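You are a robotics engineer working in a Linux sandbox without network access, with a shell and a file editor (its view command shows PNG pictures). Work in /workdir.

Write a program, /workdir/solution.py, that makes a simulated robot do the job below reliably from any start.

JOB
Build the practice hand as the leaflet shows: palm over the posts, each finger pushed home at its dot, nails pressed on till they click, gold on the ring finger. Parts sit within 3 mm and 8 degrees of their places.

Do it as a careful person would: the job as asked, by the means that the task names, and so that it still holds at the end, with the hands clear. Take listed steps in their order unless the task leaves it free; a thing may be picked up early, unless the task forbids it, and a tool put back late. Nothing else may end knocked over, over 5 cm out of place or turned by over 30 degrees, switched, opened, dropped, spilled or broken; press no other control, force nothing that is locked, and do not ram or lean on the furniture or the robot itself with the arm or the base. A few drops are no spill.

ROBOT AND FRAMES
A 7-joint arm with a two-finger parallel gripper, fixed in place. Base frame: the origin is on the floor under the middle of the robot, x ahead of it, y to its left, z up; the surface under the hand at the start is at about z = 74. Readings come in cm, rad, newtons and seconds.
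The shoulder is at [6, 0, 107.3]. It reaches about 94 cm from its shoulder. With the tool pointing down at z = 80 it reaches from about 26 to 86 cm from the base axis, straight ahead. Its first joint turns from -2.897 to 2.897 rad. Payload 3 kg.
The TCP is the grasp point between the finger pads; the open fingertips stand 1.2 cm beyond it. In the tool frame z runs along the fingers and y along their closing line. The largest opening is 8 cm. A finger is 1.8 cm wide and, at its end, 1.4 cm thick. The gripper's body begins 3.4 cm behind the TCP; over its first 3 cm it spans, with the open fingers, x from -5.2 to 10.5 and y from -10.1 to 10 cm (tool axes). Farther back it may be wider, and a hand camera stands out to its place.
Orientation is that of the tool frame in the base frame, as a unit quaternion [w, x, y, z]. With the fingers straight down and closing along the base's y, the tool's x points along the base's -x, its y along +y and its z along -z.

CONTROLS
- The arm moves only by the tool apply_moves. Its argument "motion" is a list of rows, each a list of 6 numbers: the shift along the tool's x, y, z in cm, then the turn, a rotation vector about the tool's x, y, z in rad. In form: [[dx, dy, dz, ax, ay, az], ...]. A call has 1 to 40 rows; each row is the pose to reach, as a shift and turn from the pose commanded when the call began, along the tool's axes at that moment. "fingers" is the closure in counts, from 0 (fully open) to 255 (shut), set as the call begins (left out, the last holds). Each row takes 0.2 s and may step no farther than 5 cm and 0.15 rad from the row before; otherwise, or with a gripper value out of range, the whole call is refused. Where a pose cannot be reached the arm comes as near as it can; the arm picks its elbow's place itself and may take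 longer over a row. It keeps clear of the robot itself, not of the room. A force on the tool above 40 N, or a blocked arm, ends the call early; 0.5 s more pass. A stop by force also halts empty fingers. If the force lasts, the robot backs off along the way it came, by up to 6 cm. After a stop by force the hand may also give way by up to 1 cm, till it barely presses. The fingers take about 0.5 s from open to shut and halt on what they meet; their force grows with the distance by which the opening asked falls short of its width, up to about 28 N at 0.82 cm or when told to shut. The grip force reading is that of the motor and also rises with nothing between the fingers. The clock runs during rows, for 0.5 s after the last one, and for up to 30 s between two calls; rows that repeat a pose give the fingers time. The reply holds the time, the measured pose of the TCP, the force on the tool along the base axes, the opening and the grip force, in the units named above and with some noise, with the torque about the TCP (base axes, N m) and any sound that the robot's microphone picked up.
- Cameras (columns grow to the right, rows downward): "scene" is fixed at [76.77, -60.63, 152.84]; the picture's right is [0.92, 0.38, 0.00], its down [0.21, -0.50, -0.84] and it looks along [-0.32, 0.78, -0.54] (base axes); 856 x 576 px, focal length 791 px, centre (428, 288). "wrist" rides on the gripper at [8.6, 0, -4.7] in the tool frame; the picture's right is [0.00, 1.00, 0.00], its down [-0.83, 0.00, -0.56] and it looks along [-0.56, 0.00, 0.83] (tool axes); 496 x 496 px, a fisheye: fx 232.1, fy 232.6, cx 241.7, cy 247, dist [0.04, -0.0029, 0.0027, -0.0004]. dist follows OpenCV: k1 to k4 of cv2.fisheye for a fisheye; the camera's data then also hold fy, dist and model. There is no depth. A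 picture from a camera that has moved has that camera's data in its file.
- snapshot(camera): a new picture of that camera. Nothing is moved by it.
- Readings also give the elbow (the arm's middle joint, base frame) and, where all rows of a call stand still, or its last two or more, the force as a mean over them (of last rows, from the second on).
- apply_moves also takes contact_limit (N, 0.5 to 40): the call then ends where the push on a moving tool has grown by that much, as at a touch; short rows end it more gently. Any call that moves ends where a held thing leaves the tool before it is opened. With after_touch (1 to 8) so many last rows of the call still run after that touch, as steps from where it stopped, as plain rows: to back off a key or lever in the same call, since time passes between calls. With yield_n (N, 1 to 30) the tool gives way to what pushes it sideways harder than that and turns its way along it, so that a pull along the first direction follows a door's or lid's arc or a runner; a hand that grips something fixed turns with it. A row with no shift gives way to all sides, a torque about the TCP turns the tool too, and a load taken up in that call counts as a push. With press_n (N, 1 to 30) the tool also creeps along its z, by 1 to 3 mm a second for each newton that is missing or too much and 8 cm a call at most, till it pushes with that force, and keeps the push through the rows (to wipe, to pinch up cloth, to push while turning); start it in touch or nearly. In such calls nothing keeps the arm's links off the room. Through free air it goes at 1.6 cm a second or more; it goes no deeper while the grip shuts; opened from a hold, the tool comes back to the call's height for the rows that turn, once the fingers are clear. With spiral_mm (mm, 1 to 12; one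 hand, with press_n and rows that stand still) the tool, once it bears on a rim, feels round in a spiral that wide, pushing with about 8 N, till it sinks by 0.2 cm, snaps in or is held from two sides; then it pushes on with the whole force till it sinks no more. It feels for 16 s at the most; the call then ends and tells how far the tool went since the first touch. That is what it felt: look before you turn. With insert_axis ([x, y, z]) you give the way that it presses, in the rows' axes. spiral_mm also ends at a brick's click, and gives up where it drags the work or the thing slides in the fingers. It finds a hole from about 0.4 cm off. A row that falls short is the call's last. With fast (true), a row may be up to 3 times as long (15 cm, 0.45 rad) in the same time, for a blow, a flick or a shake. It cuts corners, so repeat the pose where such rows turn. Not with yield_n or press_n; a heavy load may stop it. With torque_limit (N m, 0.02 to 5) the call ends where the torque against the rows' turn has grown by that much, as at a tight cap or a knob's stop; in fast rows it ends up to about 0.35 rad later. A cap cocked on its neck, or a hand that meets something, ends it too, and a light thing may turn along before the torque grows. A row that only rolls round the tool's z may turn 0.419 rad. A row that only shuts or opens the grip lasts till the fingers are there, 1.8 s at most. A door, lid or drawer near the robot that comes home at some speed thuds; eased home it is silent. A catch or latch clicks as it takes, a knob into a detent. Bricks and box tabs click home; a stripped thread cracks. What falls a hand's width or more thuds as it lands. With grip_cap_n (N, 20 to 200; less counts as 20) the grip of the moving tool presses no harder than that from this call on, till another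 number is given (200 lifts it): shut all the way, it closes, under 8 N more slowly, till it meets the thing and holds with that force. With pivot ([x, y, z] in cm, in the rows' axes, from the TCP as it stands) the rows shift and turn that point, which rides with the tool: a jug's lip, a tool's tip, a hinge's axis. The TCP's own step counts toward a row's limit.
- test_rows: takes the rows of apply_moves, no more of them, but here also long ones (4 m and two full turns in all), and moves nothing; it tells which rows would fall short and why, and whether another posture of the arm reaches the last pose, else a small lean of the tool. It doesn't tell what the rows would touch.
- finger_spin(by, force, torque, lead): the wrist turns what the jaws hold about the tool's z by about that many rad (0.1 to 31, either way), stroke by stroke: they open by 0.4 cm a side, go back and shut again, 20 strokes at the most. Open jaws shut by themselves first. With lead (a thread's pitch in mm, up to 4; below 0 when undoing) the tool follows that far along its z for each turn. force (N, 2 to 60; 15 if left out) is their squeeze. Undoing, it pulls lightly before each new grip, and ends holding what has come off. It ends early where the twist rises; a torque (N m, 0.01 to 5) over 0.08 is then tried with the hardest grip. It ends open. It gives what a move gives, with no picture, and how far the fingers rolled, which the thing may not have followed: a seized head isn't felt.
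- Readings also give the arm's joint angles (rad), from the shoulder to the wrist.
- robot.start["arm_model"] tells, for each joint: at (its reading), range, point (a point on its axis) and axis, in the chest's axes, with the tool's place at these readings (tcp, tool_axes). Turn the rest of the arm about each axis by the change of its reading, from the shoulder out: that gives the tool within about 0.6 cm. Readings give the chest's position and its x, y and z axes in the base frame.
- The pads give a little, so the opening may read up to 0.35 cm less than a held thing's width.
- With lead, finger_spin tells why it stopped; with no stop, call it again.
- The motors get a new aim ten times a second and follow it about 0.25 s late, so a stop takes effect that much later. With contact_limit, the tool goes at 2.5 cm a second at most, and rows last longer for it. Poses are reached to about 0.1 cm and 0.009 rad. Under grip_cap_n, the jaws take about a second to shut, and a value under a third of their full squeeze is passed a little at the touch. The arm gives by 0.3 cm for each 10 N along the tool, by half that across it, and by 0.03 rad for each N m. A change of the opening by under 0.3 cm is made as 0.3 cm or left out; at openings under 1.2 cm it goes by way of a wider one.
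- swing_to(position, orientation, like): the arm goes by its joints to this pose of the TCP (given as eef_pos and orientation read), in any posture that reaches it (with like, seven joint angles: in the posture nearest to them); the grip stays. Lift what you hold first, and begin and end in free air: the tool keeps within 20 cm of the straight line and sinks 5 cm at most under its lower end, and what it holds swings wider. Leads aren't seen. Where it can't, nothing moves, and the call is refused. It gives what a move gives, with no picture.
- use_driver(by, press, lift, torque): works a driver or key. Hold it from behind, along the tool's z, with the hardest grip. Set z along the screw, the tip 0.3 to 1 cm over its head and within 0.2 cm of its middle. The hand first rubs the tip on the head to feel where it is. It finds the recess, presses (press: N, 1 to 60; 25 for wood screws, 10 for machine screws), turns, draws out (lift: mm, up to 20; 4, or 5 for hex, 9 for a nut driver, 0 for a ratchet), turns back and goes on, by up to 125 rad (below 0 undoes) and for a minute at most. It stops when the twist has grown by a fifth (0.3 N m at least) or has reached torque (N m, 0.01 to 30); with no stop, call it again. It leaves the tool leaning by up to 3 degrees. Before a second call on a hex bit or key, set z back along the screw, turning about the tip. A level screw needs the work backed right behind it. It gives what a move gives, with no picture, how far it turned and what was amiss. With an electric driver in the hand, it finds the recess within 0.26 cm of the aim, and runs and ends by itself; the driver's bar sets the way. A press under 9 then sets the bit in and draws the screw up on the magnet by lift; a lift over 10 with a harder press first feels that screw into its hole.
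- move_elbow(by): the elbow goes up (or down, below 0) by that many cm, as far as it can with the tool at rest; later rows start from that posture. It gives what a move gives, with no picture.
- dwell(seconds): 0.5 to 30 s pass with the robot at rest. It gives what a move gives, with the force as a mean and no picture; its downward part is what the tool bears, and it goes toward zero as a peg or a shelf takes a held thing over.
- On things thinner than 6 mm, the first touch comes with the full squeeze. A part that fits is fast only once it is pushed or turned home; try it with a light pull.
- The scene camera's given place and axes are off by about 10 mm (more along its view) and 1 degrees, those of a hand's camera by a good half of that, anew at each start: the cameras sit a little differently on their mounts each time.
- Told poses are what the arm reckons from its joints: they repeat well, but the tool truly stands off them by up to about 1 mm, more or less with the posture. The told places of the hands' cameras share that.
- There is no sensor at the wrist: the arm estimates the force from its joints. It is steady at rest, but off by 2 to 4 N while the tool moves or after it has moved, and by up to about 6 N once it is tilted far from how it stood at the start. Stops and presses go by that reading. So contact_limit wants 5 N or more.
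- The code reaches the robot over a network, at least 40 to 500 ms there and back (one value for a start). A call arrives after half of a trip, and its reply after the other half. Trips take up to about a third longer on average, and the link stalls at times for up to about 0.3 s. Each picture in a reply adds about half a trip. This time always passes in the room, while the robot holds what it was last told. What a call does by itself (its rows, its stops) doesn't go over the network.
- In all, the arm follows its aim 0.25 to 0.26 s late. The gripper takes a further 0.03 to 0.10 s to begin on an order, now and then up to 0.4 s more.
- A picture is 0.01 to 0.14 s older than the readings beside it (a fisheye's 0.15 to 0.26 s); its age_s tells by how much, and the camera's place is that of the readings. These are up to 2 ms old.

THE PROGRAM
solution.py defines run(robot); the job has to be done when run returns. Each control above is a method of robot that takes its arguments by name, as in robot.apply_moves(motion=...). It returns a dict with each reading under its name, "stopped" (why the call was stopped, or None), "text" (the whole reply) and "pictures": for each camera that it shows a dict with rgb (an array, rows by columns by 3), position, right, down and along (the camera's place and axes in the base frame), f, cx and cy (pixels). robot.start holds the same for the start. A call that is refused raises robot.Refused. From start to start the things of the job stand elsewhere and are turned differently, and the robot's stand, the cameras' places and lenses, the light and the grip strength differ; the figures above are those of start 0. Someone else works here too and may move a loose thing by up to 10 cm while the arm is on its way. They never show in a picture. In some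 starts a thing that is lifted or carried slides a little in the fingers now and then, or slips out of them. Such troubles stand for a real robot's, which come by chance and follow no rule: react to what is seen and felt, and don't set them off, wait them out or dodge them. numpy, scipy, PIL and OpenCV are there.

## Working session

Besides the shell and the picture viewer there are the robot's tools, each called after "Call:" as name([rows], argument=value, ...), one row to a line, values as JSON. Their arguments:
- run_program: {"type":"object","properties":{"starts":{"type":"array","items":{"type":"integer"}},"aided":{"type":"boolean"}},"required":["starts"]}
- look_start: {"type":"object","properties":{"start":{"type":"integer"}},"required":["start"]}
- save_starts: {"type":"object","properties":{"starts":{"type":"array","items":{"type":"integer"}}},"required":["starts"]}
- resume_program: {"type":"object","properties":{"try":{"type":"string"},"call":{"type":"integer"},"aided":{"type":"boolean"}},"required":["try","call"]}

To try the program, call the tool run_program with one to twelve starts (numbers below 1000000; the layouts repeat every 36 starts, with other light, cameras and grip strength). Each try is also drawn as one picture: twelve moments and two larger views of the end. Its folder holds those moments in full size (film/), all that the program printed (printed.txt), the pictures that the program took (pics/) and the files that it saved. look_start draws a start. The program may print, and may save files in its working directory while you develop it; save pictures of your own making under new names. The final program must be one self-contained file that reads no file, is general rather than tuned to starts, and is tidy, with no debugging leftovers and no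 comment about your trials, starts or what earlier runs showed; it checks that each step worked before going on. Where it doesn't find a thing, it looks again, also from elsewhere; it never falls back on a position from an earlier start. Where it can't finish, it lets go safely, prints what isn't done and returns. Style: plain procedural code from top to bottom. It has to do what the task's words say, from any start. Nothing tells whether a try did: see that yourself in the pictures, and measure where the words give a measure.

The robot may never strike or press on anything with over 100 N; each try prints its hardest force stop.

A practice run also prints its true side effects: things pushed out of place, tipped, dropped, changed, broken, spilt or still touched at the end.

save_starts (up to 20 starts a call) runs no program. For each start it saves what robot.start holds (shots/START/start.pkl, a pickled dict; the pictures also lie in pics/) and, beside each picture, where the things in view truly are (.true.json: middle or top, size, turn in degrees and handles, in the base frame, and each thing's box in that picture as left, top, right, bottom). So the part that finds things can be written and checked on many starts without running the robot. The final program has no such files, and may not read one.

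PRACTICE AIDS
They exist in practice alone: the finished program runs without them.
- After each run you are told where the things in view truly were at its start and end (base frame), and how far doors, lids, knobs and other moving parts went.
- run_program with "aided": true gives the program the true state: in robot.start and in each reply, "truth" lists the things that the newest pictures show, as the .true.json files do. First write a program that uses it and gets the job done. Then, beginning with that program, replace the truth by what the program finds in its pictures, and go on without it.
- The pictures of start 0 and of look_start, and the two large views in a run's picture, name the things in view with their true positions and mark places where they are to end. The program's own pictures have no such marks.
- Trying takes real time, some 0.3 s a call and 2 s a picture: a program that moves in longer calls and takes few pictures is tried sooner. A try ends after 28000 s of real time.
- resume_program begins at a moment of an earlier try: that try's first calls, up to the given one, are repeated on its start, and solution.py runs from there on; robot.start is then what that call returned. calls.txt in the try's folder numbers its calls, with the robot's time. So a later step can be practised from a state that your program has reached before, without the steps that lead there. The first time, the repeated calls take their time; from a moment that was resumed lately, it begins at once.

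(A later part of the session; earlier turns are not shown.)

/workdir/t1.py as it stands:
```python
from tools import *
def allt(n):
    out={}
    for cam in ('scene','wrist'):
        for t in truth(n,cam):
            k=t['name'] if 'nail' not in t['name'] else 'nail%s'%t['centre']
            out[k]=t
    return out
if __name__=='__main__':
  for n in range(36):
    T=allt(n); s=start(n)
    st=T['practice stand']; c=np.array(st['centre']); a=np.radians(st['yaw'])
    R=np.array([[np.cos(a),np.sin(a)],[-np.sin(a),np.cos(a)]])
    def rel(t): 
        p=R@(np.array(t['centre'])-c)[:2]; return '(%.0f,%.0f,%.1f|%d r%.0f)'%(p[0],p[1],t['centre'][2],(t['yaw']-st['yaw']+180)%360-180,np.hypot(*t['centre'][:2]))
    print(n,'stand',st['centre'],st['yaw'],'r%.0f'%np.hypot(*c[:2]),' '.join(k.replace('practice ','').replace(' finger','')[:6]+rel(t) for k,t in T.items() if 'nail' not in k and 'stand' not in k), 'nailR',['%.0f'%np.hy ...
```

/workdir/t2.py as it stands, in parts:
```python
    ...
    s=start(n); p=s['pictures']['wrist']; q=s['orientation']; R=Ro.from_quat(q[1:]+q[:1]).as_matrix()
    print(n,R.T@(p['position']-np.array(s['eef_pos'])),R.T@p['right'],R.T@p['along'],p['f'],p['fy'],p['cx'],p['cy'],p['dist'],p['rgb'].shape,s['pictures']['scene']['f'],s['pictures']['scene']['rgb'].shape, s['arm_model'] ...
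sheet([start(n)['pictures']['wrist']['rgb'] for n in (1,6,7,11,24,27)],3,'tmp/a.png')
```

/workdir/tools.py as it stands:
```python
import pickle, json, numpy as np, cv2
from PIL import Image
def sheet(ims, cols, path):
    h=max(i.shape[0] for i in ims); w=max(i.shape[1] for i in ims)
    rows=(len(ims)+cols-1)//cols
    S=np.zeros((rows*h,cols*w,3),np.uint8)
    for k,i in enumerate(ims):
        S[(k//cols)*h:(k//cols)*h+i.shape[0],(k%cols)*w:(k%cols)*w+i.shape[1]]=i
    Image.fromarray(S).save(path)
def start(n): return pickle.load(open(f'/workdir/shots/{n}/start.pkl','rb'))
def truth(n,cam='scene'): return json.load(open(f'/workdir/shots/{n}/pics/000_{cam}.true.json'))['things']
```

View /workdir/tmp/a.png

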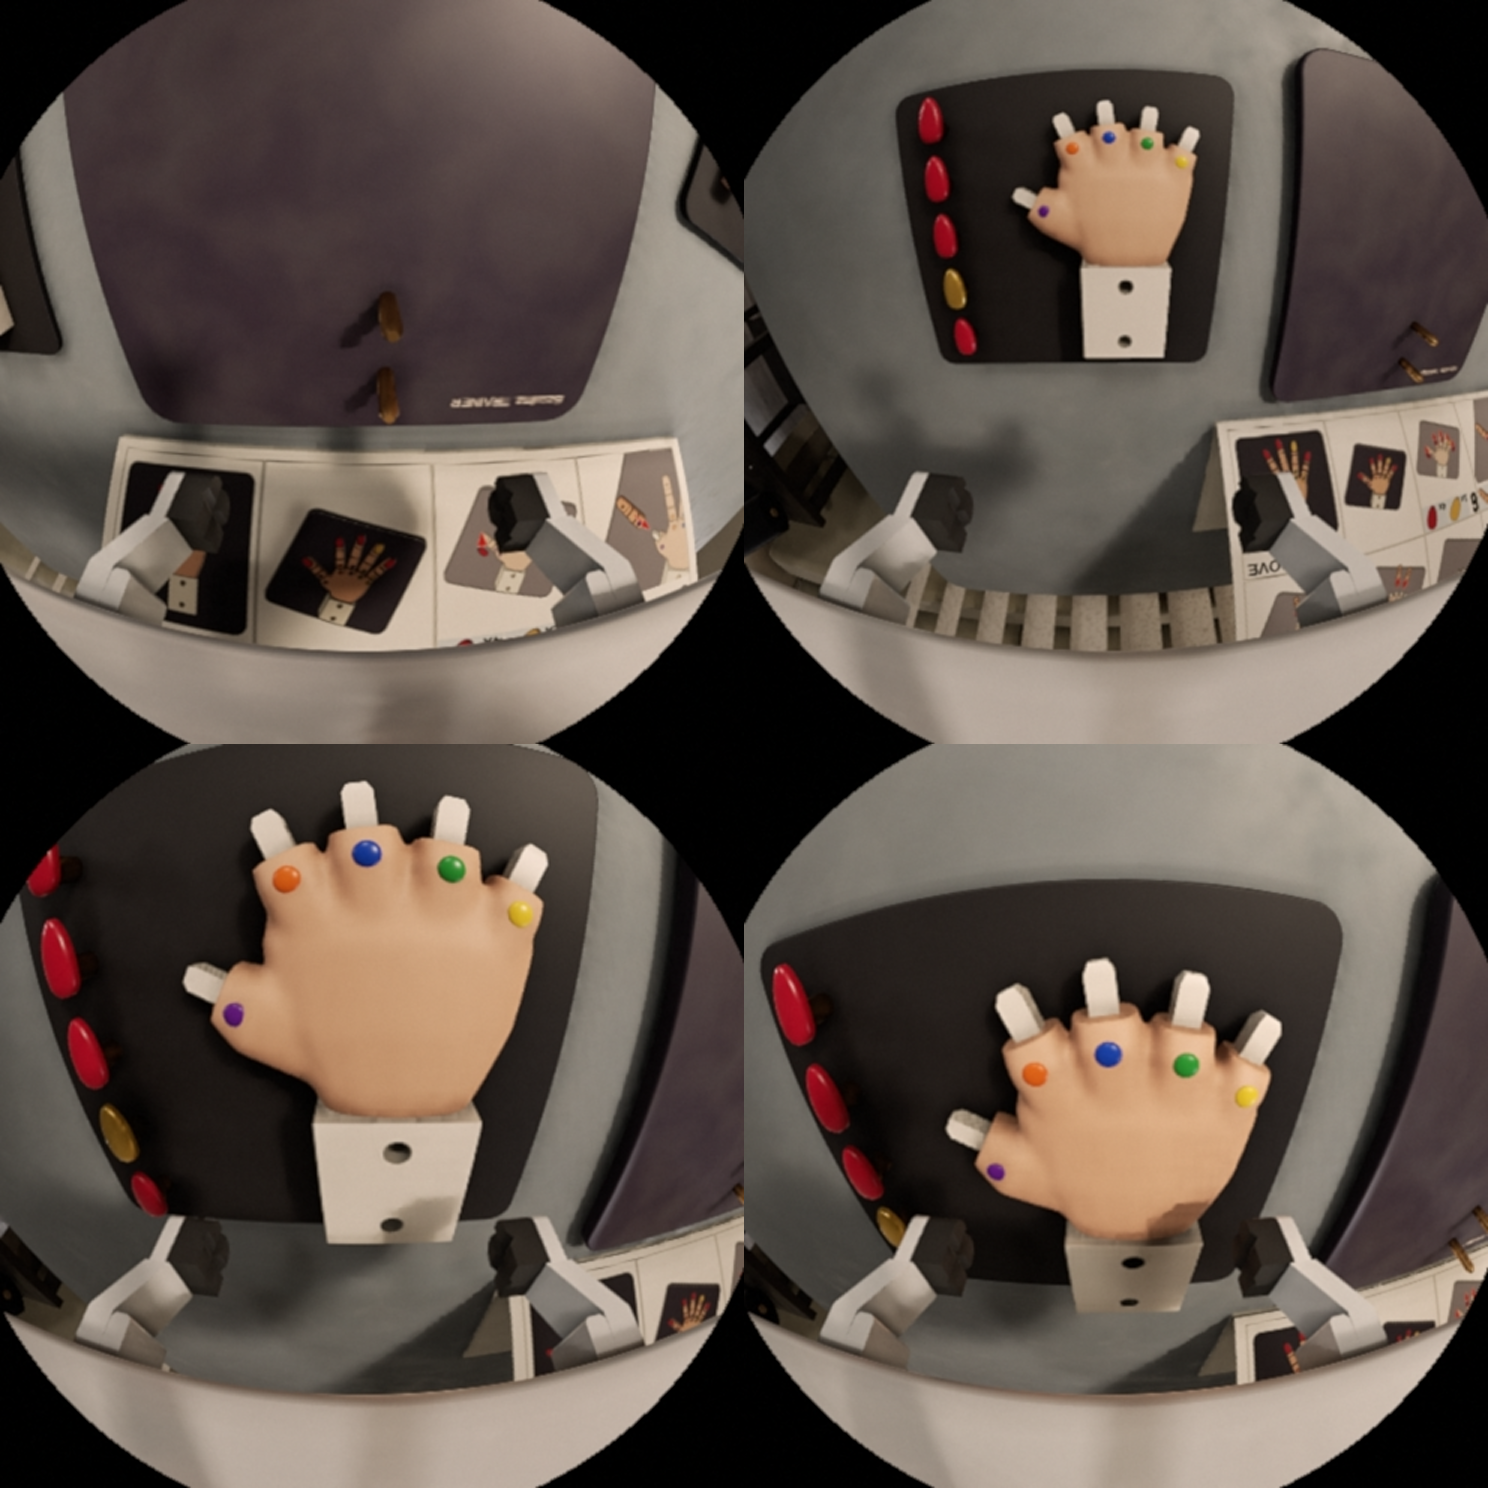

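View /workdir/tmp/b.png

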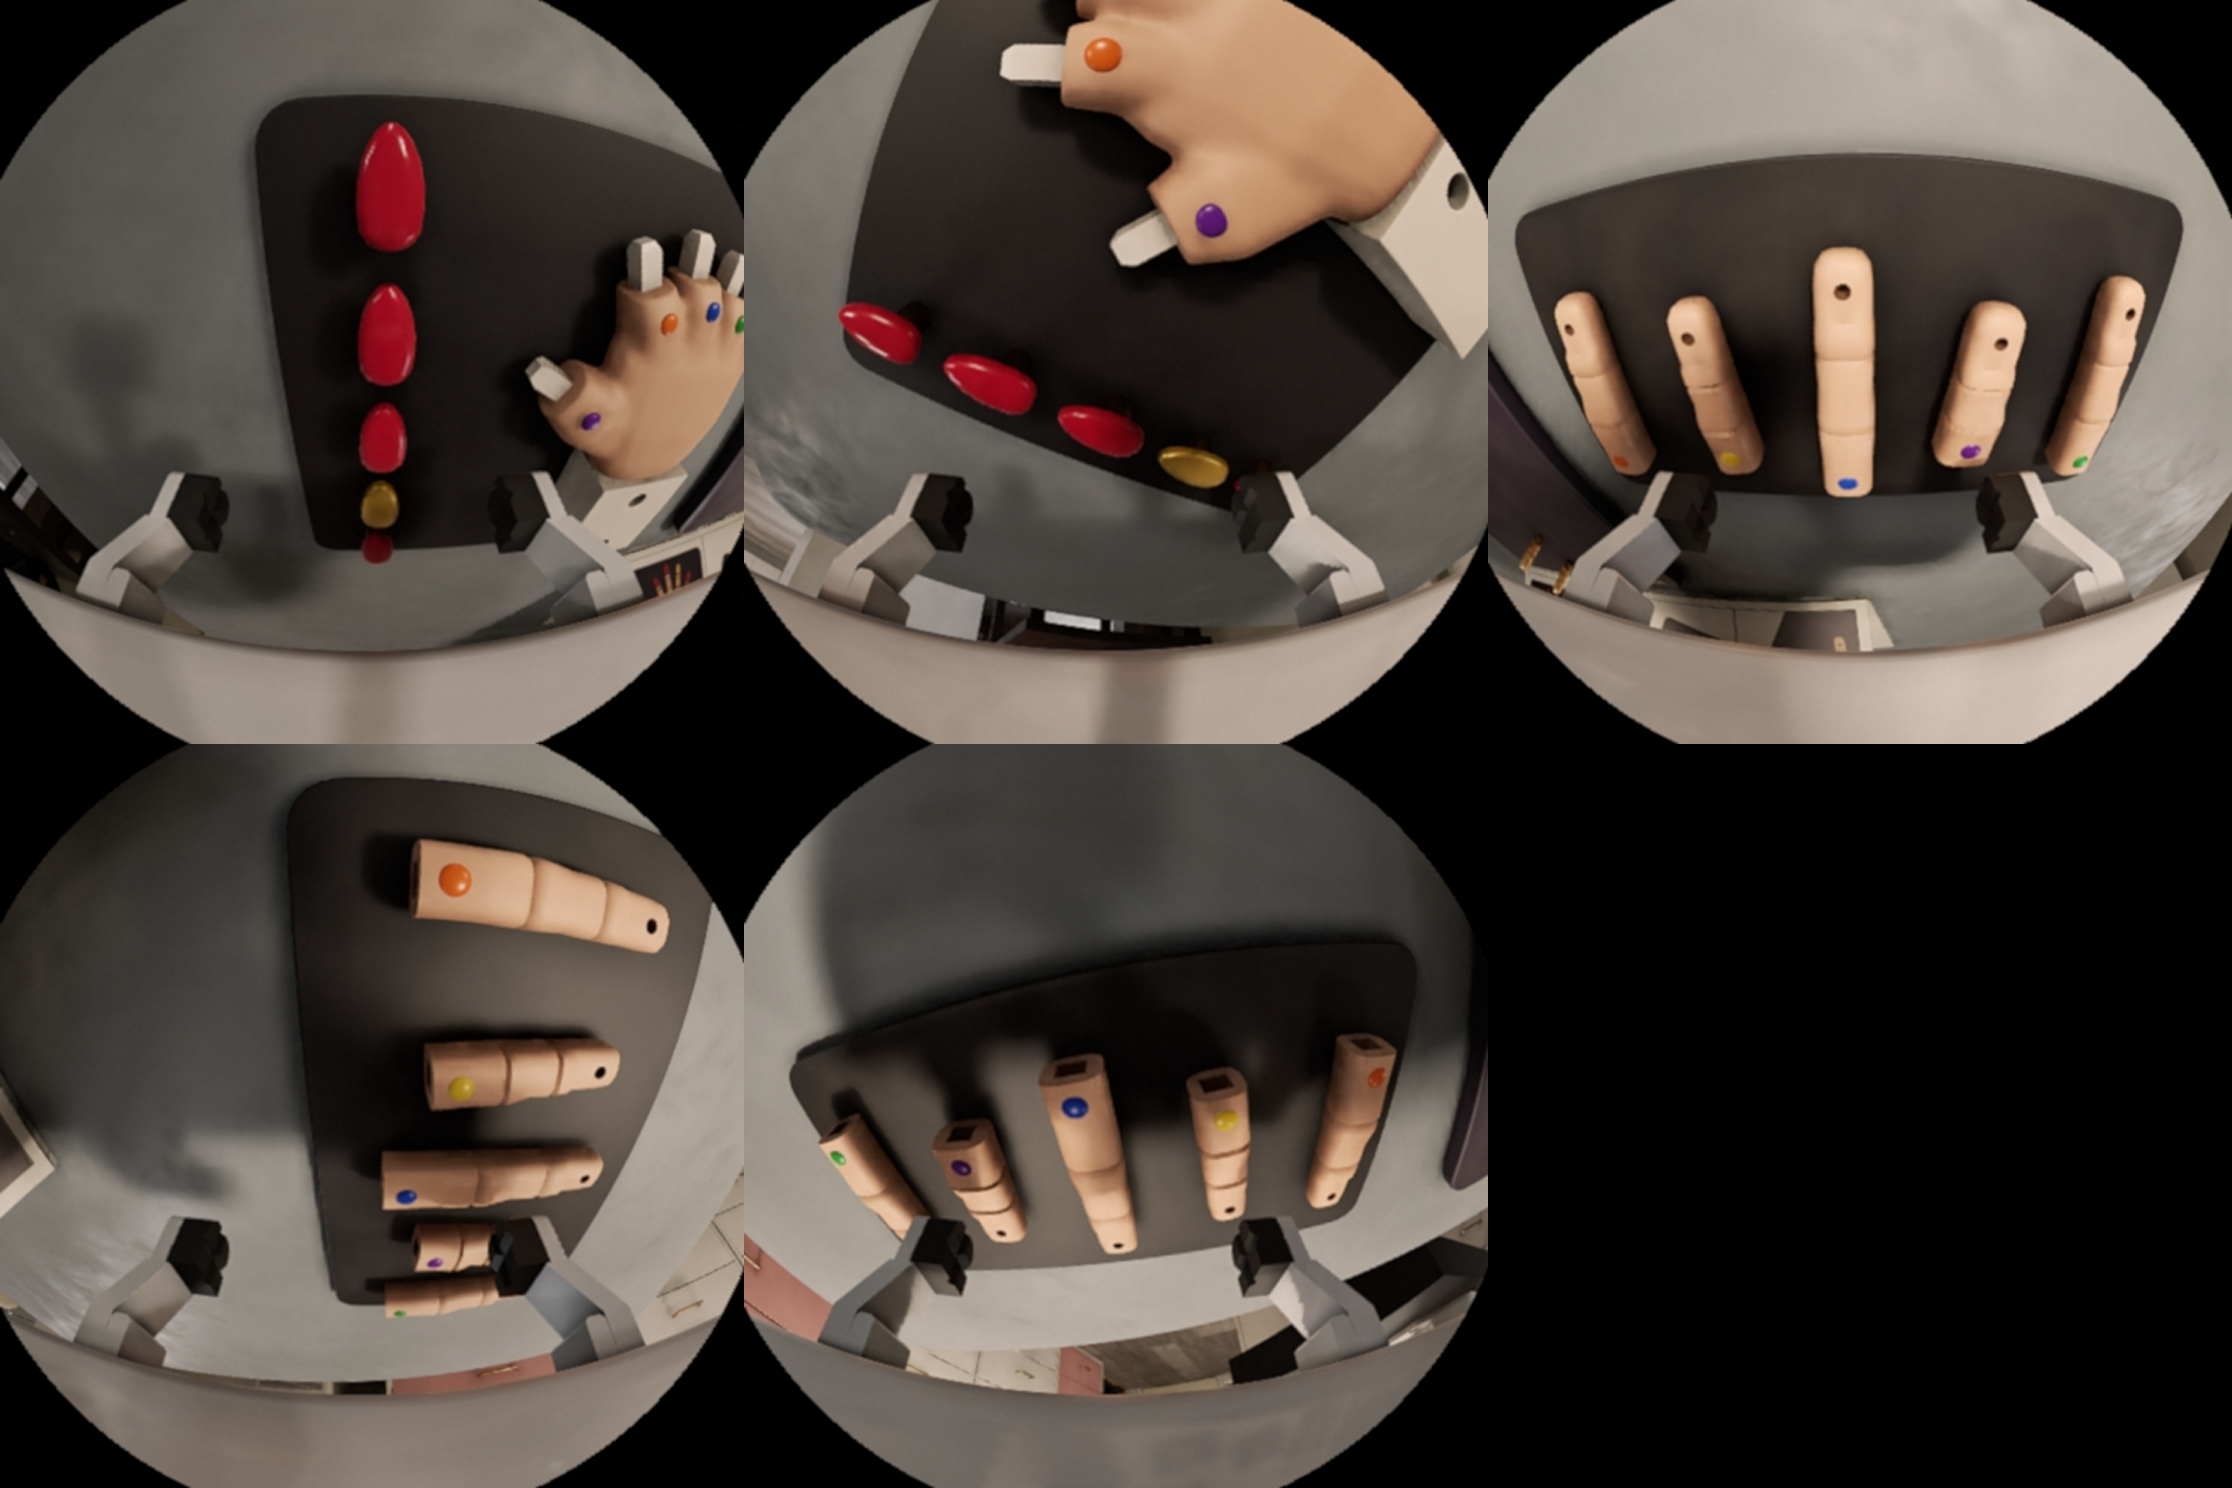

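```bash
cd /workdir; mkdir -p src; cat > src/dev_base.py <<'EOF'
import numpy as np, time, pickle, cv2
from scipy.spatial.transform import Rotation as Ro
np.set_printoptions(precision=3,suppress=True,linewidth=200)
R0=np.diag([-1.,1,-1])
def rz(a): return Ro.from_rotvec([0,0,a]).as_matrix()
def ry(a): return Ro.from_rotvec([0,a,0]).as_matrix()
def rx(a): return Ro.from_rotvec([a,0,0]).as_matrix()
def quat(q): return Ro.from_quat(list(q[1:])+[q[0]]).as_matrix()
G={}; T={}
def upd(r):
    for t in r.get('truth') or []:
        T[t['name'].replace('practice ','') if 'nail' not in t['name'] else 'nail%.0f_%.0f'%tuple(t['centre'][:2])]=t
def init(robot):
    s=robot.start; G['robot']=robot
    G['p']=np.array(s['eef_pos']); G['R']=quat(s['orientation']); upd(s); G['last']=s
    G['h']=np.degrees(np.arctan2(-G['R'][1,0],-G['R'][0,0])); G['pitch']=0; G['roll']=0
def ori(h,pitch,roll=0): return rz(np.radians(h))@ry(-np.radians(pitch))@rx(np.radians(roll))@R0
def go(p,h,pitch=0,roll=0,step=4,quiet=False,wrap=True,**kw):
    p=np.array(p,float); az=np.degrees(np.arctan2(p[1],p[0]-6))
    if wrap: h=az+(h-az+135)%360-135
    n=int(max(np.linalg.norm(p-G['p'])/step,np.radians(np.linalg.norm([h-G['h'],pitch-G['pitch'],roll-G['roll']]))/.13))+1
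    P=[(G['p']+(p-G['p'])*u,ori(G['h']+(h-G['h'])*u,G['pitch']+(pitch-G['pitch'])*u,G['roll']+(roll-G['roll'])*u)) for u in np.arange(1,n+1)/n]
    P+=[P[-1]]*2
    while P:
        Q,P=P[:40],P[40:]
        rows=[list(np.r_[G['R'].T@(a-G['p']),Ro.from_matrix(G['R'].T@b).as_rotvec()]) for a,b in Q]
        r=G['robot'].apply_moves(motion=rows,**kw); G['p'],G['R']=Q[-1]
        if r['stopped']: break
    G.update(h=h,pitch=pitch,roll=roll,last=r)
    if not quiet or r['stopped']: print('go',p.round(2),round(h,1),pitch,'err',np.array(r['eef_pos'])-p,Ro.from_matrix(G['R'].T@quat(r['orientation'])).as_rotvec(),r['stopped'],r['force'],r['width'])
    return r
def snap(cam='wrist'):
    r=G['robot'].snapshot(camera=cam); upd(r); return r
def view(c,h,dist,elev,roll=0):
    """camera looks at c from dist, elev degrees off vertical, heading h"""
    pitch=np.clip(elev-34,-34,15); R=ori(h,pitch,roll)
    d=rz(np.radians(h))@rx(np.radians(roll))@np.array([np.sin(np.radians(elev)),0,-np.cos(np.radians(elev))])
    p=np.array(c)-d*dist-R@[8.6,0,-4.7]
    p[2]=max(p[2],80)
    go(p,h,pitch,roll,quiet=True); return snap()
def loc(name,dx,dy,z):
    t=T[name]; p=np.array(t['centre'])+rz(np.radians(t['yaw']))@[dx,dy,0]; p[2]=z; return p
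def az(p): return np.degrees(np.arctan2(p[1],p[0]-6))
EOF
cat > src/exp2.py <<'EOF'
def run(robot):
    init(robot)
    c=loc('stand',0,0,100); go(c,az(c)); snap()
    c=loc('palm',0,-1,76.5); a=az(c)
    go([c[0],c[1],95],a); snap()
    for dh,dist,el,roll in [(0,14,30,0),(0,14,0,0),(0,14,15,20),(0,14,15,-20),(-45,13,35,0),(-100,14,35,0),(-100,12,45,0),(-50,20,20,0),(45,13,35,0),(90,14,35,0),(90,12,45,0),(90,14,5,0),(135,14,35,0),(185,14,35,0)]:
        view(c,a+dh,dist,el,roll)
    go([c[0],c[1],92],a+90)
    nails=sorted([k for k in T if 'nail' in k],key=lambda k:np.hypot(*T[k]['centre'][:2]))
    n=T[nails[1]]; y=n['yaw']+90; c=np.array(n['centre'])
    for dh,back,z,pitch in [(0,2,79,0),(0,-4,79,0),(0,5,78.5,10),(90,0,79.5,0),(90,3,78,10),(90,-5,80,0),(45,0,79.5,0)]:
        go(c*[1,1,0]-rz(np.radians(y+dh))@[back,0,-z],y+dh,pitch,quiet=True); snap()
    go([c[0],c[1],92],a)
    c=loc('stand',0,9,77); y=T['stand']['yaw']+90
    go([c[0],c[1],92],y)
    for dh,back,z,pitch in [(0,0,84,0),(0,0,81,0),(0,5,78,5),(50,2,81,0),(-50,2,81,0),(0,-4,86,0)]:
        go(c*[1,1,0]-rz(np.radians(y+dh))@[back,0,-z],y+dh,pitch,quiet=True); snap()
    go(loc('stand',0,0,92),y)
    y=T['middle finger']['yaw']+90
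    go(loc('middle finger',0,0,92),y); snap()
    for name,dh,back,z,pitch in [('ring finger',0,-2,79,0),('thumb',0,-2,79,0),('middle finger',0,-5,80,0),('little finger',0,-2,79,0),('index finger',0,-2,79,0),('index finger',90,1,78,5),('middle finger',90,-3,80,0),('middle finger',180,-2,80,0),('middle finger',180,4,78,5),('middle finger',90,-3,84,0),('ring finger',-90,1,78,5)]:
        go(loc(name,0,0,z)-rz(np.radians(y+dh))@[back,0,0],y+dh,pitch,quiet=True); snap()
    go(loc('middle finger',0,0,92),y)
EOF
cat src/dev_base.py src/exp2.py > solution.py
```

```text
(no output)
```

Call:
run_program(starts=[27,24,6], aided=true)

```text
start 27: the program ran to its end; ended at 115 s after 87 calls; force stops 0; side effects: none; picture: runs/005_start27/film.png
truly, at the start (base frame, cm): practice stand middle [54.5, 5.0, 76.2], turned -90.0 degrees; practice palm middle [62.9, -25.5, 75.9], turned 87.0 degrees; practice ring finger middle [57.8, 41.3, 75.4], turned -74.0 degrees; practice thumb middle [58.8, 36.9, 75.4], turned -81.0 degrees; practice middle finger middle [59.8, 32.8, 75.4], turned -77.0 degrees; practice little finger middle [60.7, 28.8, 75.4], turned -72.0 degrees; practice index finger middle [61.7, 24.3, 75.4], turned -79.0 degrees; practice nail middle [50.4, -34.5, 76.0], turned -89.0 degrees; practice nail middle [54.0, -34.4, 76.0], turned -89.0 degrees; practice nail middle [57.6, -34.3, 76.0], turned -89.0 degrees; practice nail middle [61.2, -34.2, 76.0], turned -89.0 degrees; practice nail middle [64.8, -34.2, 76.0], turned -89.0 degrees; finger board middle [59.7, 32.8, 74.3], turned -77.0 degrees; practice hand leaflet middle [82.9, 13.3, 87.3], turned -93.0 degrees
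truly, at the end (base frame, cm): practice stand middle [54.5, 5.0, 76.2], turned -90.0 degrees; practice palm middle [62.9, -25.5, 75.9], turned 87.0 degrees; practice ring finger middle [57.8, 41.3, 75.4], turned -74.0 degrees; practice thumb middle [58.8, 36.9, 75.4], turned -81.0 degrees; practice middle finger middle [59.8, 32.8, 75.4], turned -77.0 degrees; practice little finger middle [60.7, 28.8, 75.4], turned -72.0 degrees; practice index finger middle [61.7, 24.3, 75.4], turned -79.0 degrees; practice nail middle [50.4, -34.5, 76.0], turned -89.0 degrees; practice nail middle [54.0, -34.4, 76.0], turned -89.0 degrees; practice nail middle [57.6, -34.3, 76.0], turned -89.0 degrees; practice nail middle [61.2, -34.2, 76.0], turned -89.0 degrees; practice nail middle [64.8, -34.2, 76.0], turned -89.0 degrees; finger board middle [59.7, 32.8, 74.3], turned -77.0 degrees; practice hand leaflet middle [82.9, 13.3, 87.3], turned -93.0 degrees
go [ 54.5   5.  100. ] 5.9 0 err [-0.04  0.05 -0.03] [-0.002  0.002  0.001] None [-0.9, -1.4, -0.6] 8.01
go [ 63.9  -25.55  95.  ] -23.8 0 err [ 0.041  0.012 -0.03 ] [-0.002  0.     0.002] None [-0.5, -1.3, -0.8] 8.01
go [ 63.9  -25.55  92.  ] 66.2 0 err [ 0.041  0.082 -0.02 ] [-0.001 -0.006 -0.003] None [0.8, -2.4, -1.8] 8.01
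go [ 54.  -34.4  92. ] -23.8 0 err [0.05 0.08 0.03] [ 0.004 -0.001 -0.003] None [-0.4, -0.9, 1.0] 8.01
go [63.5  5.  92. ] 0.0 0 err [ 0.    0.09 -0.01] [ 0.002 -0.002 -0.002] None [-1.7, 2.1, 1.6] 8.01
go [54.5  5.  92. ] 0.0 0 err [ 0.02  0.1  -0.02] [ 0.     0.004 -0.002] None [-1.8, -1.8, -1.2] 8.01
go [59.8 32.8 92. ] 13.0 0 err [-0.06  0.04 -0.08] [0.002 0.002 0.004] None [-0.2, -0.5, 0.6] 8.01
go [59.8 32.8 92. ] 13.0 0 err [-0.04  0.03 -0.03] [0.004 0.004 0.002] None [-2.3, -0.3, -0.6] 8.01

start 24: the program ran to its end; ended at 116 s after 87 calls; force stops 0; side effects: none; picture: runs/005_start24/film.png
truly, at the start (base frame, cm): practice stand middle [42.1, 41.6, 76.2], turned -44.0 degrees; practice palm middle [59.1, 23.0, 75.9], turned -49.0 degrees; practice ring finger middle [14.8, 66.8, 75.4], turned -54.0 degrees; practice thumb middle [17.3, 63.0, 75.4], turned -61.0 degrees; practice middle finger middle [19.6, 59.5, 75.4], turned -57.0 degrees; practice little finger middle [21.9, 56.0, 75.4], turned -52.0 degrees; practice index finger middle [24.4, 52.2, 75.4], turned -59.0 degrees; practice nail middle [59.8, 10.4, 76.0], turned -49.0 degrees; practice nail middle [62.5, 12.8, 76.0], turned -49.0 degrees; practice nail middle [65.2, 15.1, 76.0], turned -49.0 degrees; practice nail middle [68.0, 17.5, 76.0], turned -49.0 degrees; practice nail middle [70.7, 19.9, 76.0], turned -49.0 degrees; finger board middle [19.6, 59.5, 74.3], turned -57.0 degrees; practice hand leaflet middle [57.3, 63.0, 87.3], turned -46.0 degrees
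truly, at the end (base frame, cm): practice stand middle [42.1, 41.6, 76.2], turned -44.0 degrees; practice palm middle [59.1, 23.0, 75.9], turned -49.0 degrees; practice ring finger middle [14.8, 66.8, 75.4], turned -54.0 degrees; practice thumb middle [17.3, 63.0, 75.4], turned -61.0 degrees; practice middle finger middle [19.6, 59.5, 75.4], turned -57.0 degrees; practice little finger middle [21.9, 56.0, 75.4], turned -52.0 degrees; practice index finger middle [24.4, 52.2, 75.4], turned -59.0 degrees; practice nail middle [59.8, 10.4, 76.0], turned -49.0 degrees; practice nail middle [62.5, 12.8, 76.0], turned -49.0 degrees; practice nail middle [65.2, 15.1, 76.0], turned -49.0 degrees; practice nail middle [68.0, 17.5, 76.0], turned -49.0 degrees; practice nail middle [70.7, 19.9, 76.0], turned -49.0 degrees; finger board middle [19.6, 59.5, 74.3], turned -57.0 degrees; practice hand leaflet middle [57.3, 63.0, 87.3], turned -46.0 degrees
go [ 42.1  41.6 100. ] 49.0 0 err [-0.03 -0.04 -0.01] [-0.002 -0.001  0.005] None [-1.5, -0.7, 0.5] 7.99
go [58.35 22.34 95.  ] 23.1 0 err [-0.045 -0.064 -0.03 ] [-0.002 -0.002  0.003] None [-1.5, -0.3, 0.3] 7.99
go [58.35 22.34 92.  ] 113.1 0 err [ 0.035  0.026 -0.02 ] [ 0.002 -0.001  0.002] None [-0.5, -0.8, -0.5] 7.99
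go [62.5 12.8 92. ] 23.1 0 err [-0.01  0.02  0.01] [ 0.001 -0.004 -0.004] None [-0.5, -0.4, -0.3] 7.99
go [48.35 48.07 92.  ] 46.0 0 err [-0.042  0.036 -0.02 ] [0.    0.004 0.002] None [0.5, -1.7, 0.3] 7.99
go [42.1 41.6 92. ] 46.0 0 err [ 0.01  0.04 -0.05] [-0.    -0.004  0.002] None [-0.9, -0.8, 1.1] 7.99
go [19.6 59.5 92. ] 33.0 0 err [-0.04  0.04 -0.07] [ 0.002  0.001 -0.002] None [1.5, -2.6, 0.0] 7.99
go [19.6 59.5 92. ] 33.0 0 err [-0.02  0.02 -0.02] [-0.001 -0.004  0.   ] None [0.2, -0.7, -0.8] 7.99

start 6: the program ran to its end; ended at 146 s after 87 calls; force stops 0; side effects: none; picture: runs/005_start6/film.png
truly, at the start (base frame, cm): practice stand middle [38.9, 39.8, 76.2], turned -40.0 degrees; practice palm middle [59.8, 23.6, 75.9], turned -40.0 degrees; practice ring finger middle [15.4, 67.9, 75.4], turned -42.0 degrees; practice thumb middle [18.6, 64.7, 75.4], turned -49.0 degrees; practice middle finger middle [21.6, 61.7, 75.4], turned -45.0 degrees; practice little finger middle [24.5, 58.8, 75.4], turned -40.0 degrees; practice index finger middle [27.8, 55.6, 75.4], turned -47.0 degrees; practice nail middle [62.4, 11.3, 76.0], turned -40.0 degrees; practice nail middle [64.7, 14.1, 76.0], turned -40.0 degrees; practice nail middle [67.0, 16.8, 76.0], turned -40.0 degrees; practice nail middle [69.4, 19.6, 76.0], turned -40.0 degrees; practice nail middle [71.7, 22.3, 76.0], turned -40.0 degrees; finger board middle [21.6, 61.7, 74.3], turned -45.0 degrees; practice hand leaflet middle [58.0, 63.4, 87.3], turned -57.0 degrees
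truly, at the end (base frame, cm): practice stand middle [38.9, 39.8, 76.2], turned -40.0 degrees; practice palm middle [59.8, 23.6, 75.9], turned -40.0 degrees; practice ring finger middle [15.4, 67.9, 75.4], turned -42.0 degrees; practice thumb middle [18.6, 64.7, 75.4], turned -49.0 degrees; practice middle finger middle [21.6, 61.7, 75.4], turned -45.0 degrees; practice little finger middle [24.5, 58.8, 75.4], turned -40.0 degrees; practice index finger middle [27.8, 55.6, 75.4], turned -47.0 degrees; practice nail middle [62.4, 11.3, 76.0], turned -40.0 degrees; practice nail middle [64.7, 14.1, 76.0], turned -40.0 degrees; practice nail middle [67.0, 16.8, 76.0], turned -40.0 degrees; practice nail middle [69.4, 19.6, 76.0], turned -40.0 degrees; practice nail middle [71.7, 22.3, 76.0], turned -40.0 degrees; finger board middle [21.6, 61.7, 74.3], turned -45.0 degrees; practice hand leaflet middle [58.0, 63.4, 87.3], turned -57.0 degrees
go [ 38.9  39.8 100. ] 50.4 0 err [ 0.   -0.02 -0.05] [-0.004 -0.002  0.002] None [-0.8, 2.3, 0.8] 8.0
go [59.16 22.83 95.  ] 23.2 0 err [ 0.053 -0.014 -0.01 ] [-0.004  0.001  0.003] None [-0.7, 0.3, 1.5] 8.0
go [59.16 22.83 92.  ] 113.2 0 err [-0.027  0.016  0.   ] [0.    0.    0.002] None [1.5, -1.0, 1.8] 8.0
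go [64.7 14.1 92. ] 23.2 0 err [-0.01 -0.02 -0.01] [0.    0.    0.003] None [-0.6, 2.0, -0.1] 8.0
go [44.69 46.69 92.  ] 50.0 0 err [-0.005  0.016 -0.05 ] [0.003 0.004 0.004] None [0.6, -0.5, 2.2] 8.0
go [38.9 39.8 92. ] 50.0 0 err [ 0.   -0.05 -0.02] [-0.002 -0.001 -0.001] None [0.8, 1.2, 1.1] 8.0
go [21.6 61.7 92. ] 45.0 0 err [-0.04  0.07 -0.01] [ 0.     0.004 -0.   ] None [-0.1, 1.6, 2.2] 8.0
go [21.6 61.7 92. ] 45.0 0 err [ 0.03 -0.03  0.06] [0.    0.    0.004] None [-0.8, 1.6, 0.1] 8.0
```

```bash
cd /workdir; cat >> tools.py <<'EOF'
import glob, os
from scipy.spatial.transform import Rotation as Ro
np.set_printoptions(precision=3,suppress=True,linewidth=200)
def pics(run,cam='wrist'):
    out=[]
    for f in sorted(glob.glob(f'/workdir/runs/{run}/pics/*_{cam}.png'),key=lambda f:int(os.path.basename(f).split('_')[0])):
        p=json.load(open(f[:-4]+'.json'))
        p={k:(np.array(v) if isinstance(v,list) else v) for k,v in p.items()}
        p['rgb']=np.array(Image.open(f).convert('RGB')); p['file']=os.path.basename(f); out.append(p)
    return out
def label(im,t):
    im=np.ascontiguousarray(im); cv2.putText(im,str(t),(3,14),0,.5,(0,255,255),1,cv2.LINE_AA); return im
def up(im,k): return cv2.resize(im,None,fx=k,fy=k,interpolation=cv2.INTER_CUBIC if k>1 else cv2.INTER_AREA)
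EOF
python3 -c "
from tools import *
P=pics('005_start27'); print(len(P))
sheet([label(up(p['rgb'],.4),i) for i,p in enumerate(P)],7,'tmp/a.png')"
```

```text
42
```

View /workdir/tmp/a.png

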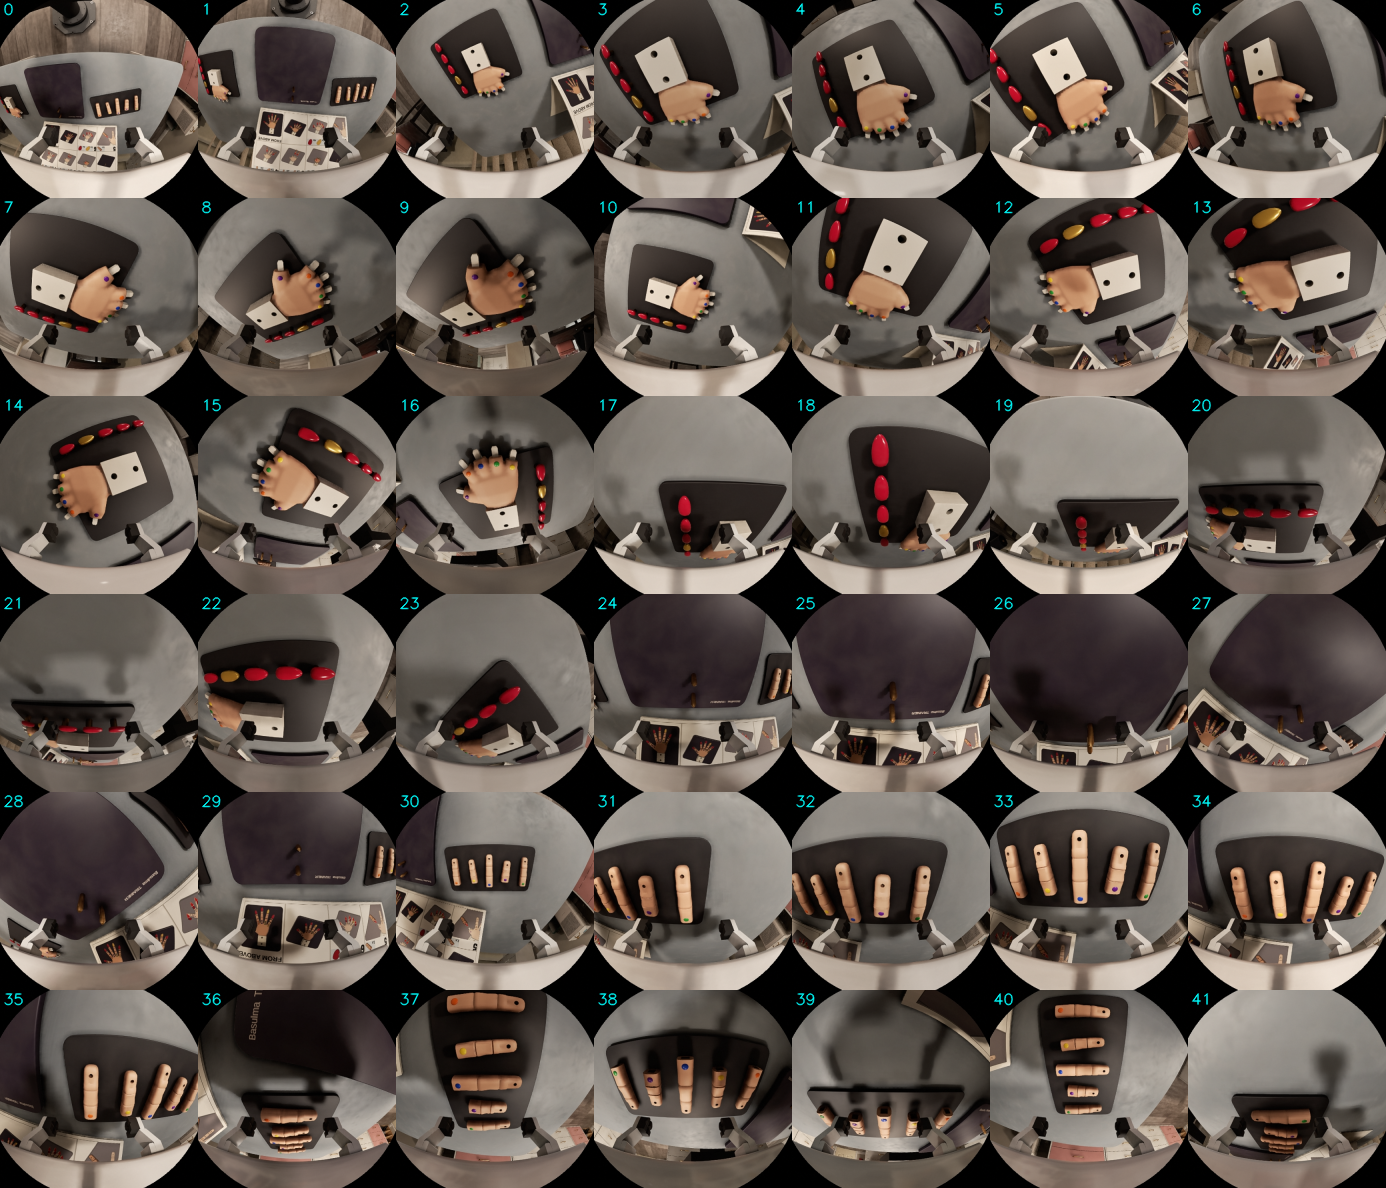

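```bash
cd /workdir; cat > vis.py <<'EOF'
from tools import *
def se3(v):
    T=np.eye(4); T[:3,:3]=Ro.from_rotvec(v[3:6]).as_matrix(); T[:3,3]=v[:3]; return T
def flat(x,y,z,yaw): return se3([x,y,z,0,0,yaw])
def app(T,P): return P@T[:3,:3].T+T[:3,3]
inv=np.linalg.inv
def told(p):
    T=np.eye(4); U,_,Vt=np.linalg.svd(np.c_[p['right'],p['down'],p['along']]); T[:3,:3]=U@Vt; T[:3,3]=p['position']; return T
def proj(p,P):
    """camera-frame points to pixels"""
    if 'dist' not in p: return np.stack([p['cx']+p['f']*P[...,0]/P[...,2],p['cy']+p['f']*P[...,1]/P[...,2]],-1)
    r=np.hypot(P[...,0],P[...,1])+1e-12; t=np.arctan2(r,P[...,2]); k=p['dist']; t2=t*t
    s=t*(1+t2*(k[0]+t2*(k[1]+t2*(k[2]+t2*k[3]))))/r
    return np.stack([p['cx']+p['f']*s*P[...,0],p['cy']+p['fy']*s*P[...,1]],-1)
def rays(p,uv):
    uv=np.asarray(uv,float); x=(uv[...,0]-p['cx'])/p['f']; y=(uv[...,1]-p['cy'])/p.get('fy',p['f'])
    if 'dist' not in p:
        d=np.stack([x,y,np.ones_like(x)],-1); return d/np.linalg.norm(d,axis=-1,keepdims=True)
    td=np.hypot(x,y)+1e-12; t=td.copy(); k=p['dist']
    for _ in range(8):
        t2=t*t; t=td/(1+t2*(k[0]+t2*(k[1]+t2*(k[2]+t2*k[3]))))
    return np.stack([np.sin(t)*x/td,np.sin(t)*y/td,np.cos(t)],-1)
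def warp(p,C,F,x0,x1,y0,y1,res,img=None):
    """picture seen on the z=0 plane of frame F; columns along x, rows along -y"""
    X,Y=np.meshgrid(np.arange(x0,x1,res),np.arange(y1,y0,-res))
    uv=proj(p,app(inv(C)@F,np.stack([X,Y,0*X],-1))).astype(np.float32)
    return cv2.remap(p['rgb'] if img is None else img,uv[...,0],uv[...,1],cv2.INTER_CUBIC)
def grid(im,x0,x1,y0,y1,res,step=1):
    im=np.ascontiguousarray(im)
    for x in np.arange(np.ceil(x0/step)*step,x1,step):
        for y in np.arange(np.ceil(y0/step)*step,y1,step):
            cv2.circle(im,(int(round((x-x0)/res)),int(round((y1-y)/res))),1,(0,255,255),-1)
        cv2.putText(im,'%g'%round(x,2),(int((x-x0)/res)-4,10),0,.35,(0,255,0),1)
    for y in np.arange(np.ceil(y0/step)*step,y1,step): cv2.putText(im,'%g'%round(y,2),(0,int((y1-y)/res)+3),0,.35,(0,255,0),1)
    return im
def tframe(n,name,z):
    from t1 import allt
    t=allt(n)[name]; return flat(*t['centre'][:2],z,np.radians(t['yaw']))
EOF
python3 -c "
from vis import *
P=pics('005_start27')
F=tframe(27,'practice palm',76.5)
a=(-6.5,6.5,-9,9,.025)
ims=[grid(warp(P[i],told(P[i]),F,*a),*a) for i in (14,16)]
c=[up(P[21]['rgb'][270:370,60:360],3.4),up(P[36]['rgb'][270:370,110:410],3.4),up(P[39]['rgb'][270:370,100:400],3.4)]
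sheet(ims,2,'tmp/a.png');sheet(c,1,'tmp/b.png')"
```

```text
(no output)
```

View /workdir/tmp/a.png

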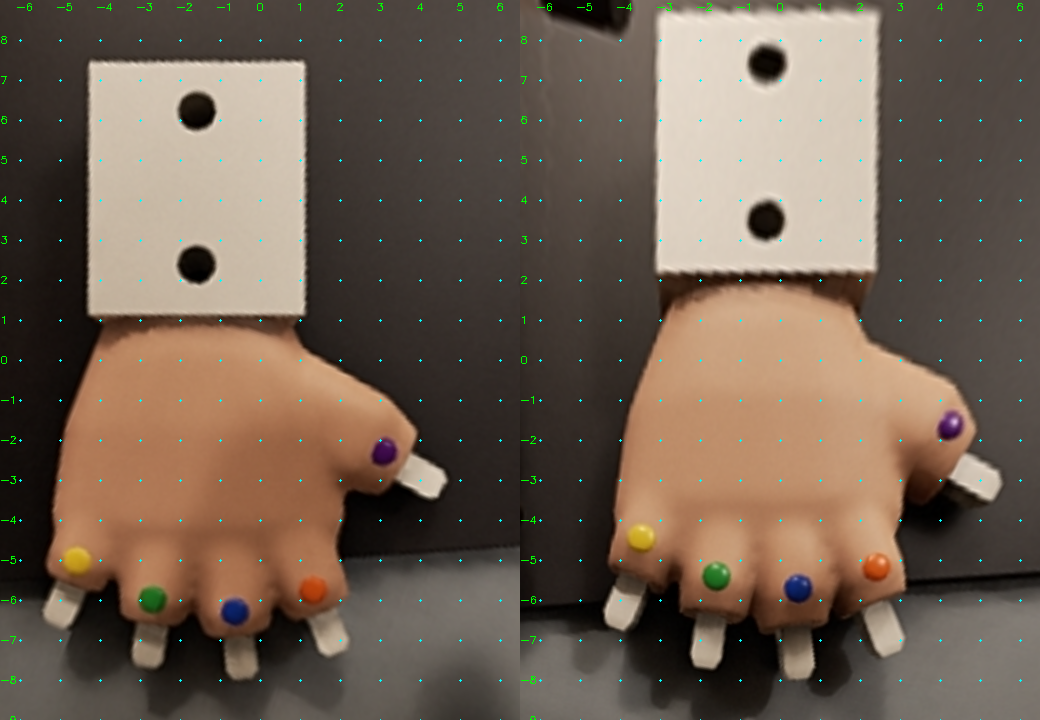

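View /workdir/tmp/b.png

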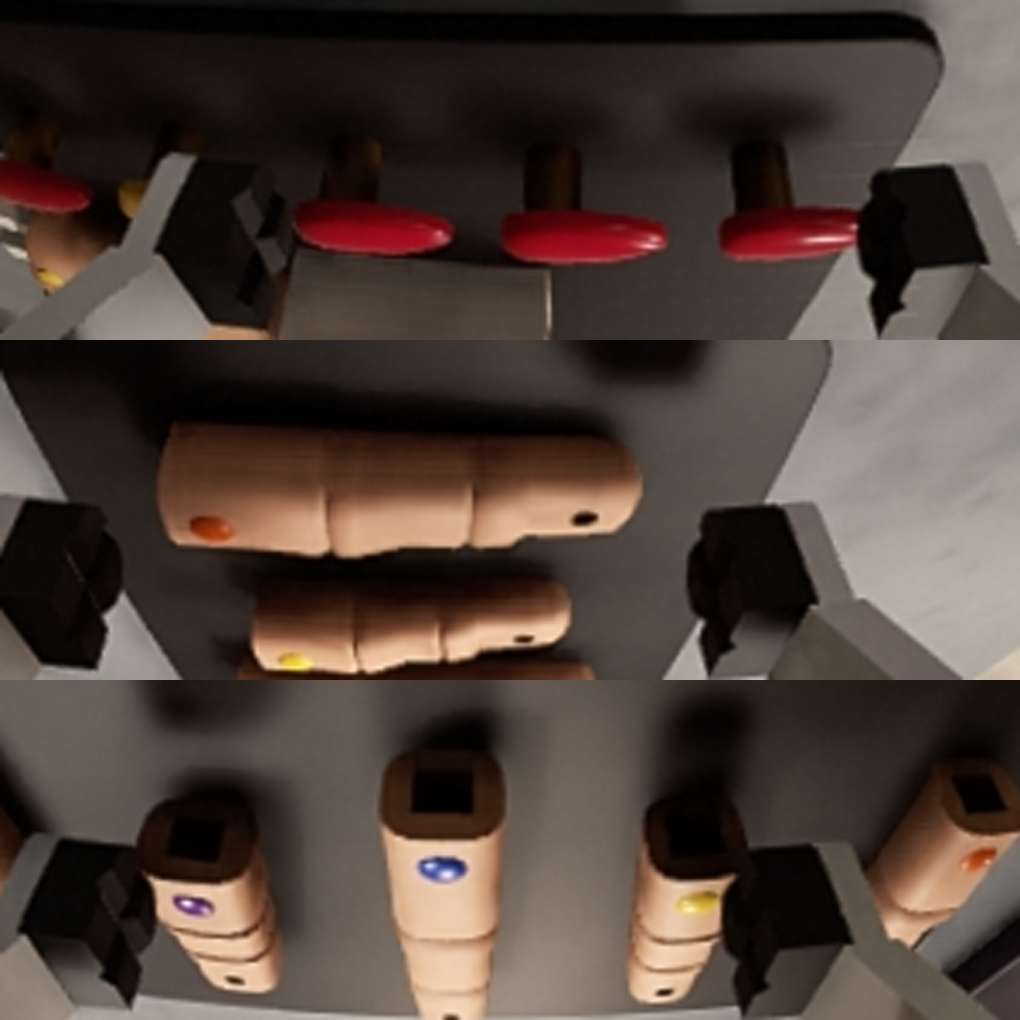

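```bash
cd /workdir; cat > t3.py <<'EOF'
from vis import *
from t1 import allt
for n in range(0,36):
    s=start(n); p=s['pictures']['wrist']; C=told(p); T=allt(n)
    def col(name,dx,dy,z,r=.6):
        F=tframe(n,name,z)@flat(dx,dy,0,0); return np.median(warp(p,C,F,-r,r,-r,r,.1).reshape(-1,3),0)
    tb=col('practice stand',-17,-11,74,1.5); st=col('practice stand',0,0,75.2,5); sk=col('practice palm',-1,-1.5,76.5,1); wh=col('practice palm',-1,4.5,77.3,.5)
    body=np.median(p['rgb'][465:480,150:330].reshape(-1,3),0)
    lr=lambda c:np.log([(c[0]+5)/(c[1]+5),(c[2]+5)/(c[1]+5)])
    if n%2==0: print(n,tb,st,sk,wh,body,'|',lr(tb),lr(st)-lr(tb),lr(sk)-lr(tb),lr(wh)-lr(tb))
EOF
python3 t3.py
```

```text
0 [138. 139. 140.] [46. 37. 44.] [128.  89.  67.] [172.  162.  152.5] [184. 177. 173.] | [-0.007  0.007] [0.201 0.147] [ 0.354 -0.274] [ 0.065 -0.065]
2 [60. 59. 59.] [42. 33. 38.] [163. 129. 103.] [163. 157. 150.] [154. 150. 148.] | [0.016 0.   ] [0.197 0.124] [ 0.211 -0.216] [ 0.021 -0.044]
4 [0. 0. 0.] [69. 51. 52.] [224. 168. 123.] [229. 204. 182.] [232. 209. 193.] | [0. 0.] [0.279 0.018] [ 0.28  -0.301] [ 0.113 -0.111]
6 [139. 148. 155.] [46. 40. 51.] [177. 140. 114.] [133. 130. 122.] [180.  181.5 183. ] | [-0.061  0.045] [0.186 0.174] [ 0.288 -0.242] [ 0.083 -0.106]
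8 [0. 0. 0.] [62. 53. 60.] [207. 173. 141.] [211. 209. 199.] [205. 204. 201.] | [0. 0.] [0.144 0.114] [ 0.175 -0.198] [ 0.009 -0.048]
10 [122. 124. 121.] [60. 49. 54.] [223. 189. 152.] [225. 220. 209.] [203. 199. 191.] | [-0.016 -0.024] [0.201 0.112] [ 0.177 -0.188] [ 0.038 -0.027]
12 [120. 123. 122.] [26. 18. 21.] [146. 104.  77.] [147.  136.5 122. ] [172. 170. 166.] | [-0.024 -0.008] [0.322 0.13 ] [ 0.35  -0.277] [ 0.095 -0.1  ]
14 [148. 167. 177.] [47. 43. 54.] [119.  91.  72.] [132. 133. 127.] [232. 249. 254.] | [-0.117  0.057] [0.197 0.15 ] [ 0.373 -0.277] [ 0.11  -0.101]
16 [183. 177. 172.] [69. 53. 59.] [222.  172.5 133. ] [235. 222. 208.] [192. 178. 167.] | [ 0.032 -0.028] [0.211 0.126] [ 0.214 -0.224] [ 0.023 -0.036]
18 [169. 169. 171.] [59. 46. 52.] [197. 157. 125.] [220. 212. 204.] [212. 207. 207.] | [0.    0.011] [0.227 0.1  ] [ 0.221 -0.231] [ 0.036 -0.049]
20 [180. 175. 170.] [64. 50. 52.] [216. 175. 137.] [223. 212. 199.] [198. 190. 183.] | [ 0.027 -0.028] [0.199 0.064] [ 0.178 -0.209] [ 0.022 -0.034]
22 [149. 153. 156.] [51. 42. 50.] [218. 178. 146.] [216. 209. 199.] [198. 194. 192.] | [-0.026  0.019] [0.201 0.138] [ 0.223 -0.211] [ 0.058 -0.067]
24 [140. 132. 121.] [49. 37. 39.] [179.5 140.  107. ] [184. 168. 152.] [171. 157. 144.] | [ 0.057 -0.084] [0.195 0.13 ] [ 0.184 -0.175] [ 0.032 -0.013]
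26 [0. 0. 0.] [48. 40. 44.] [171. 133. 101.] [180. 176. 162.] [122. 110.  91.] | [0. 0.] [0.164 0.085] [ 0.243 -0.264] [ 0.022 -0.081]
28 [160. 157. 151.] [61. 48. 53.] [220.  171.  130.5] [237. 223. 207.] [185. 172. 160.] | [ 0.018 -0.038] [0.201 0.128] [ 0.227 -0.224] [ 0.041 -0.035]
30 [128. 127. 120.] [46. 36. 38.] [143. 102.  70.] [154. 142. 120.] [172. 165. 153.] | [ 0.008 -0.054] [0.211 0.102] [ 0.317 -0.301] [ 0.071 -0.108]
32 [164. 165. 163.] [69. 56. 63.] [195. 164. 131.] [205. 199. 189.] [194.  189.5 184. ] | [-0.006 -0.012] [0.199 0.12 ] [ 0.174 -0.205] [ 0.035 -0.038]
34 [154. 156. 155.] [54. 44. 50.] [194. 155. 122.] [208.  201.5 192. ] [195. 190. 184.] | [-0.013 -0.006] [0.198 0.122] [ 0.231 -0.225] [ 0.043 -0.041]
```

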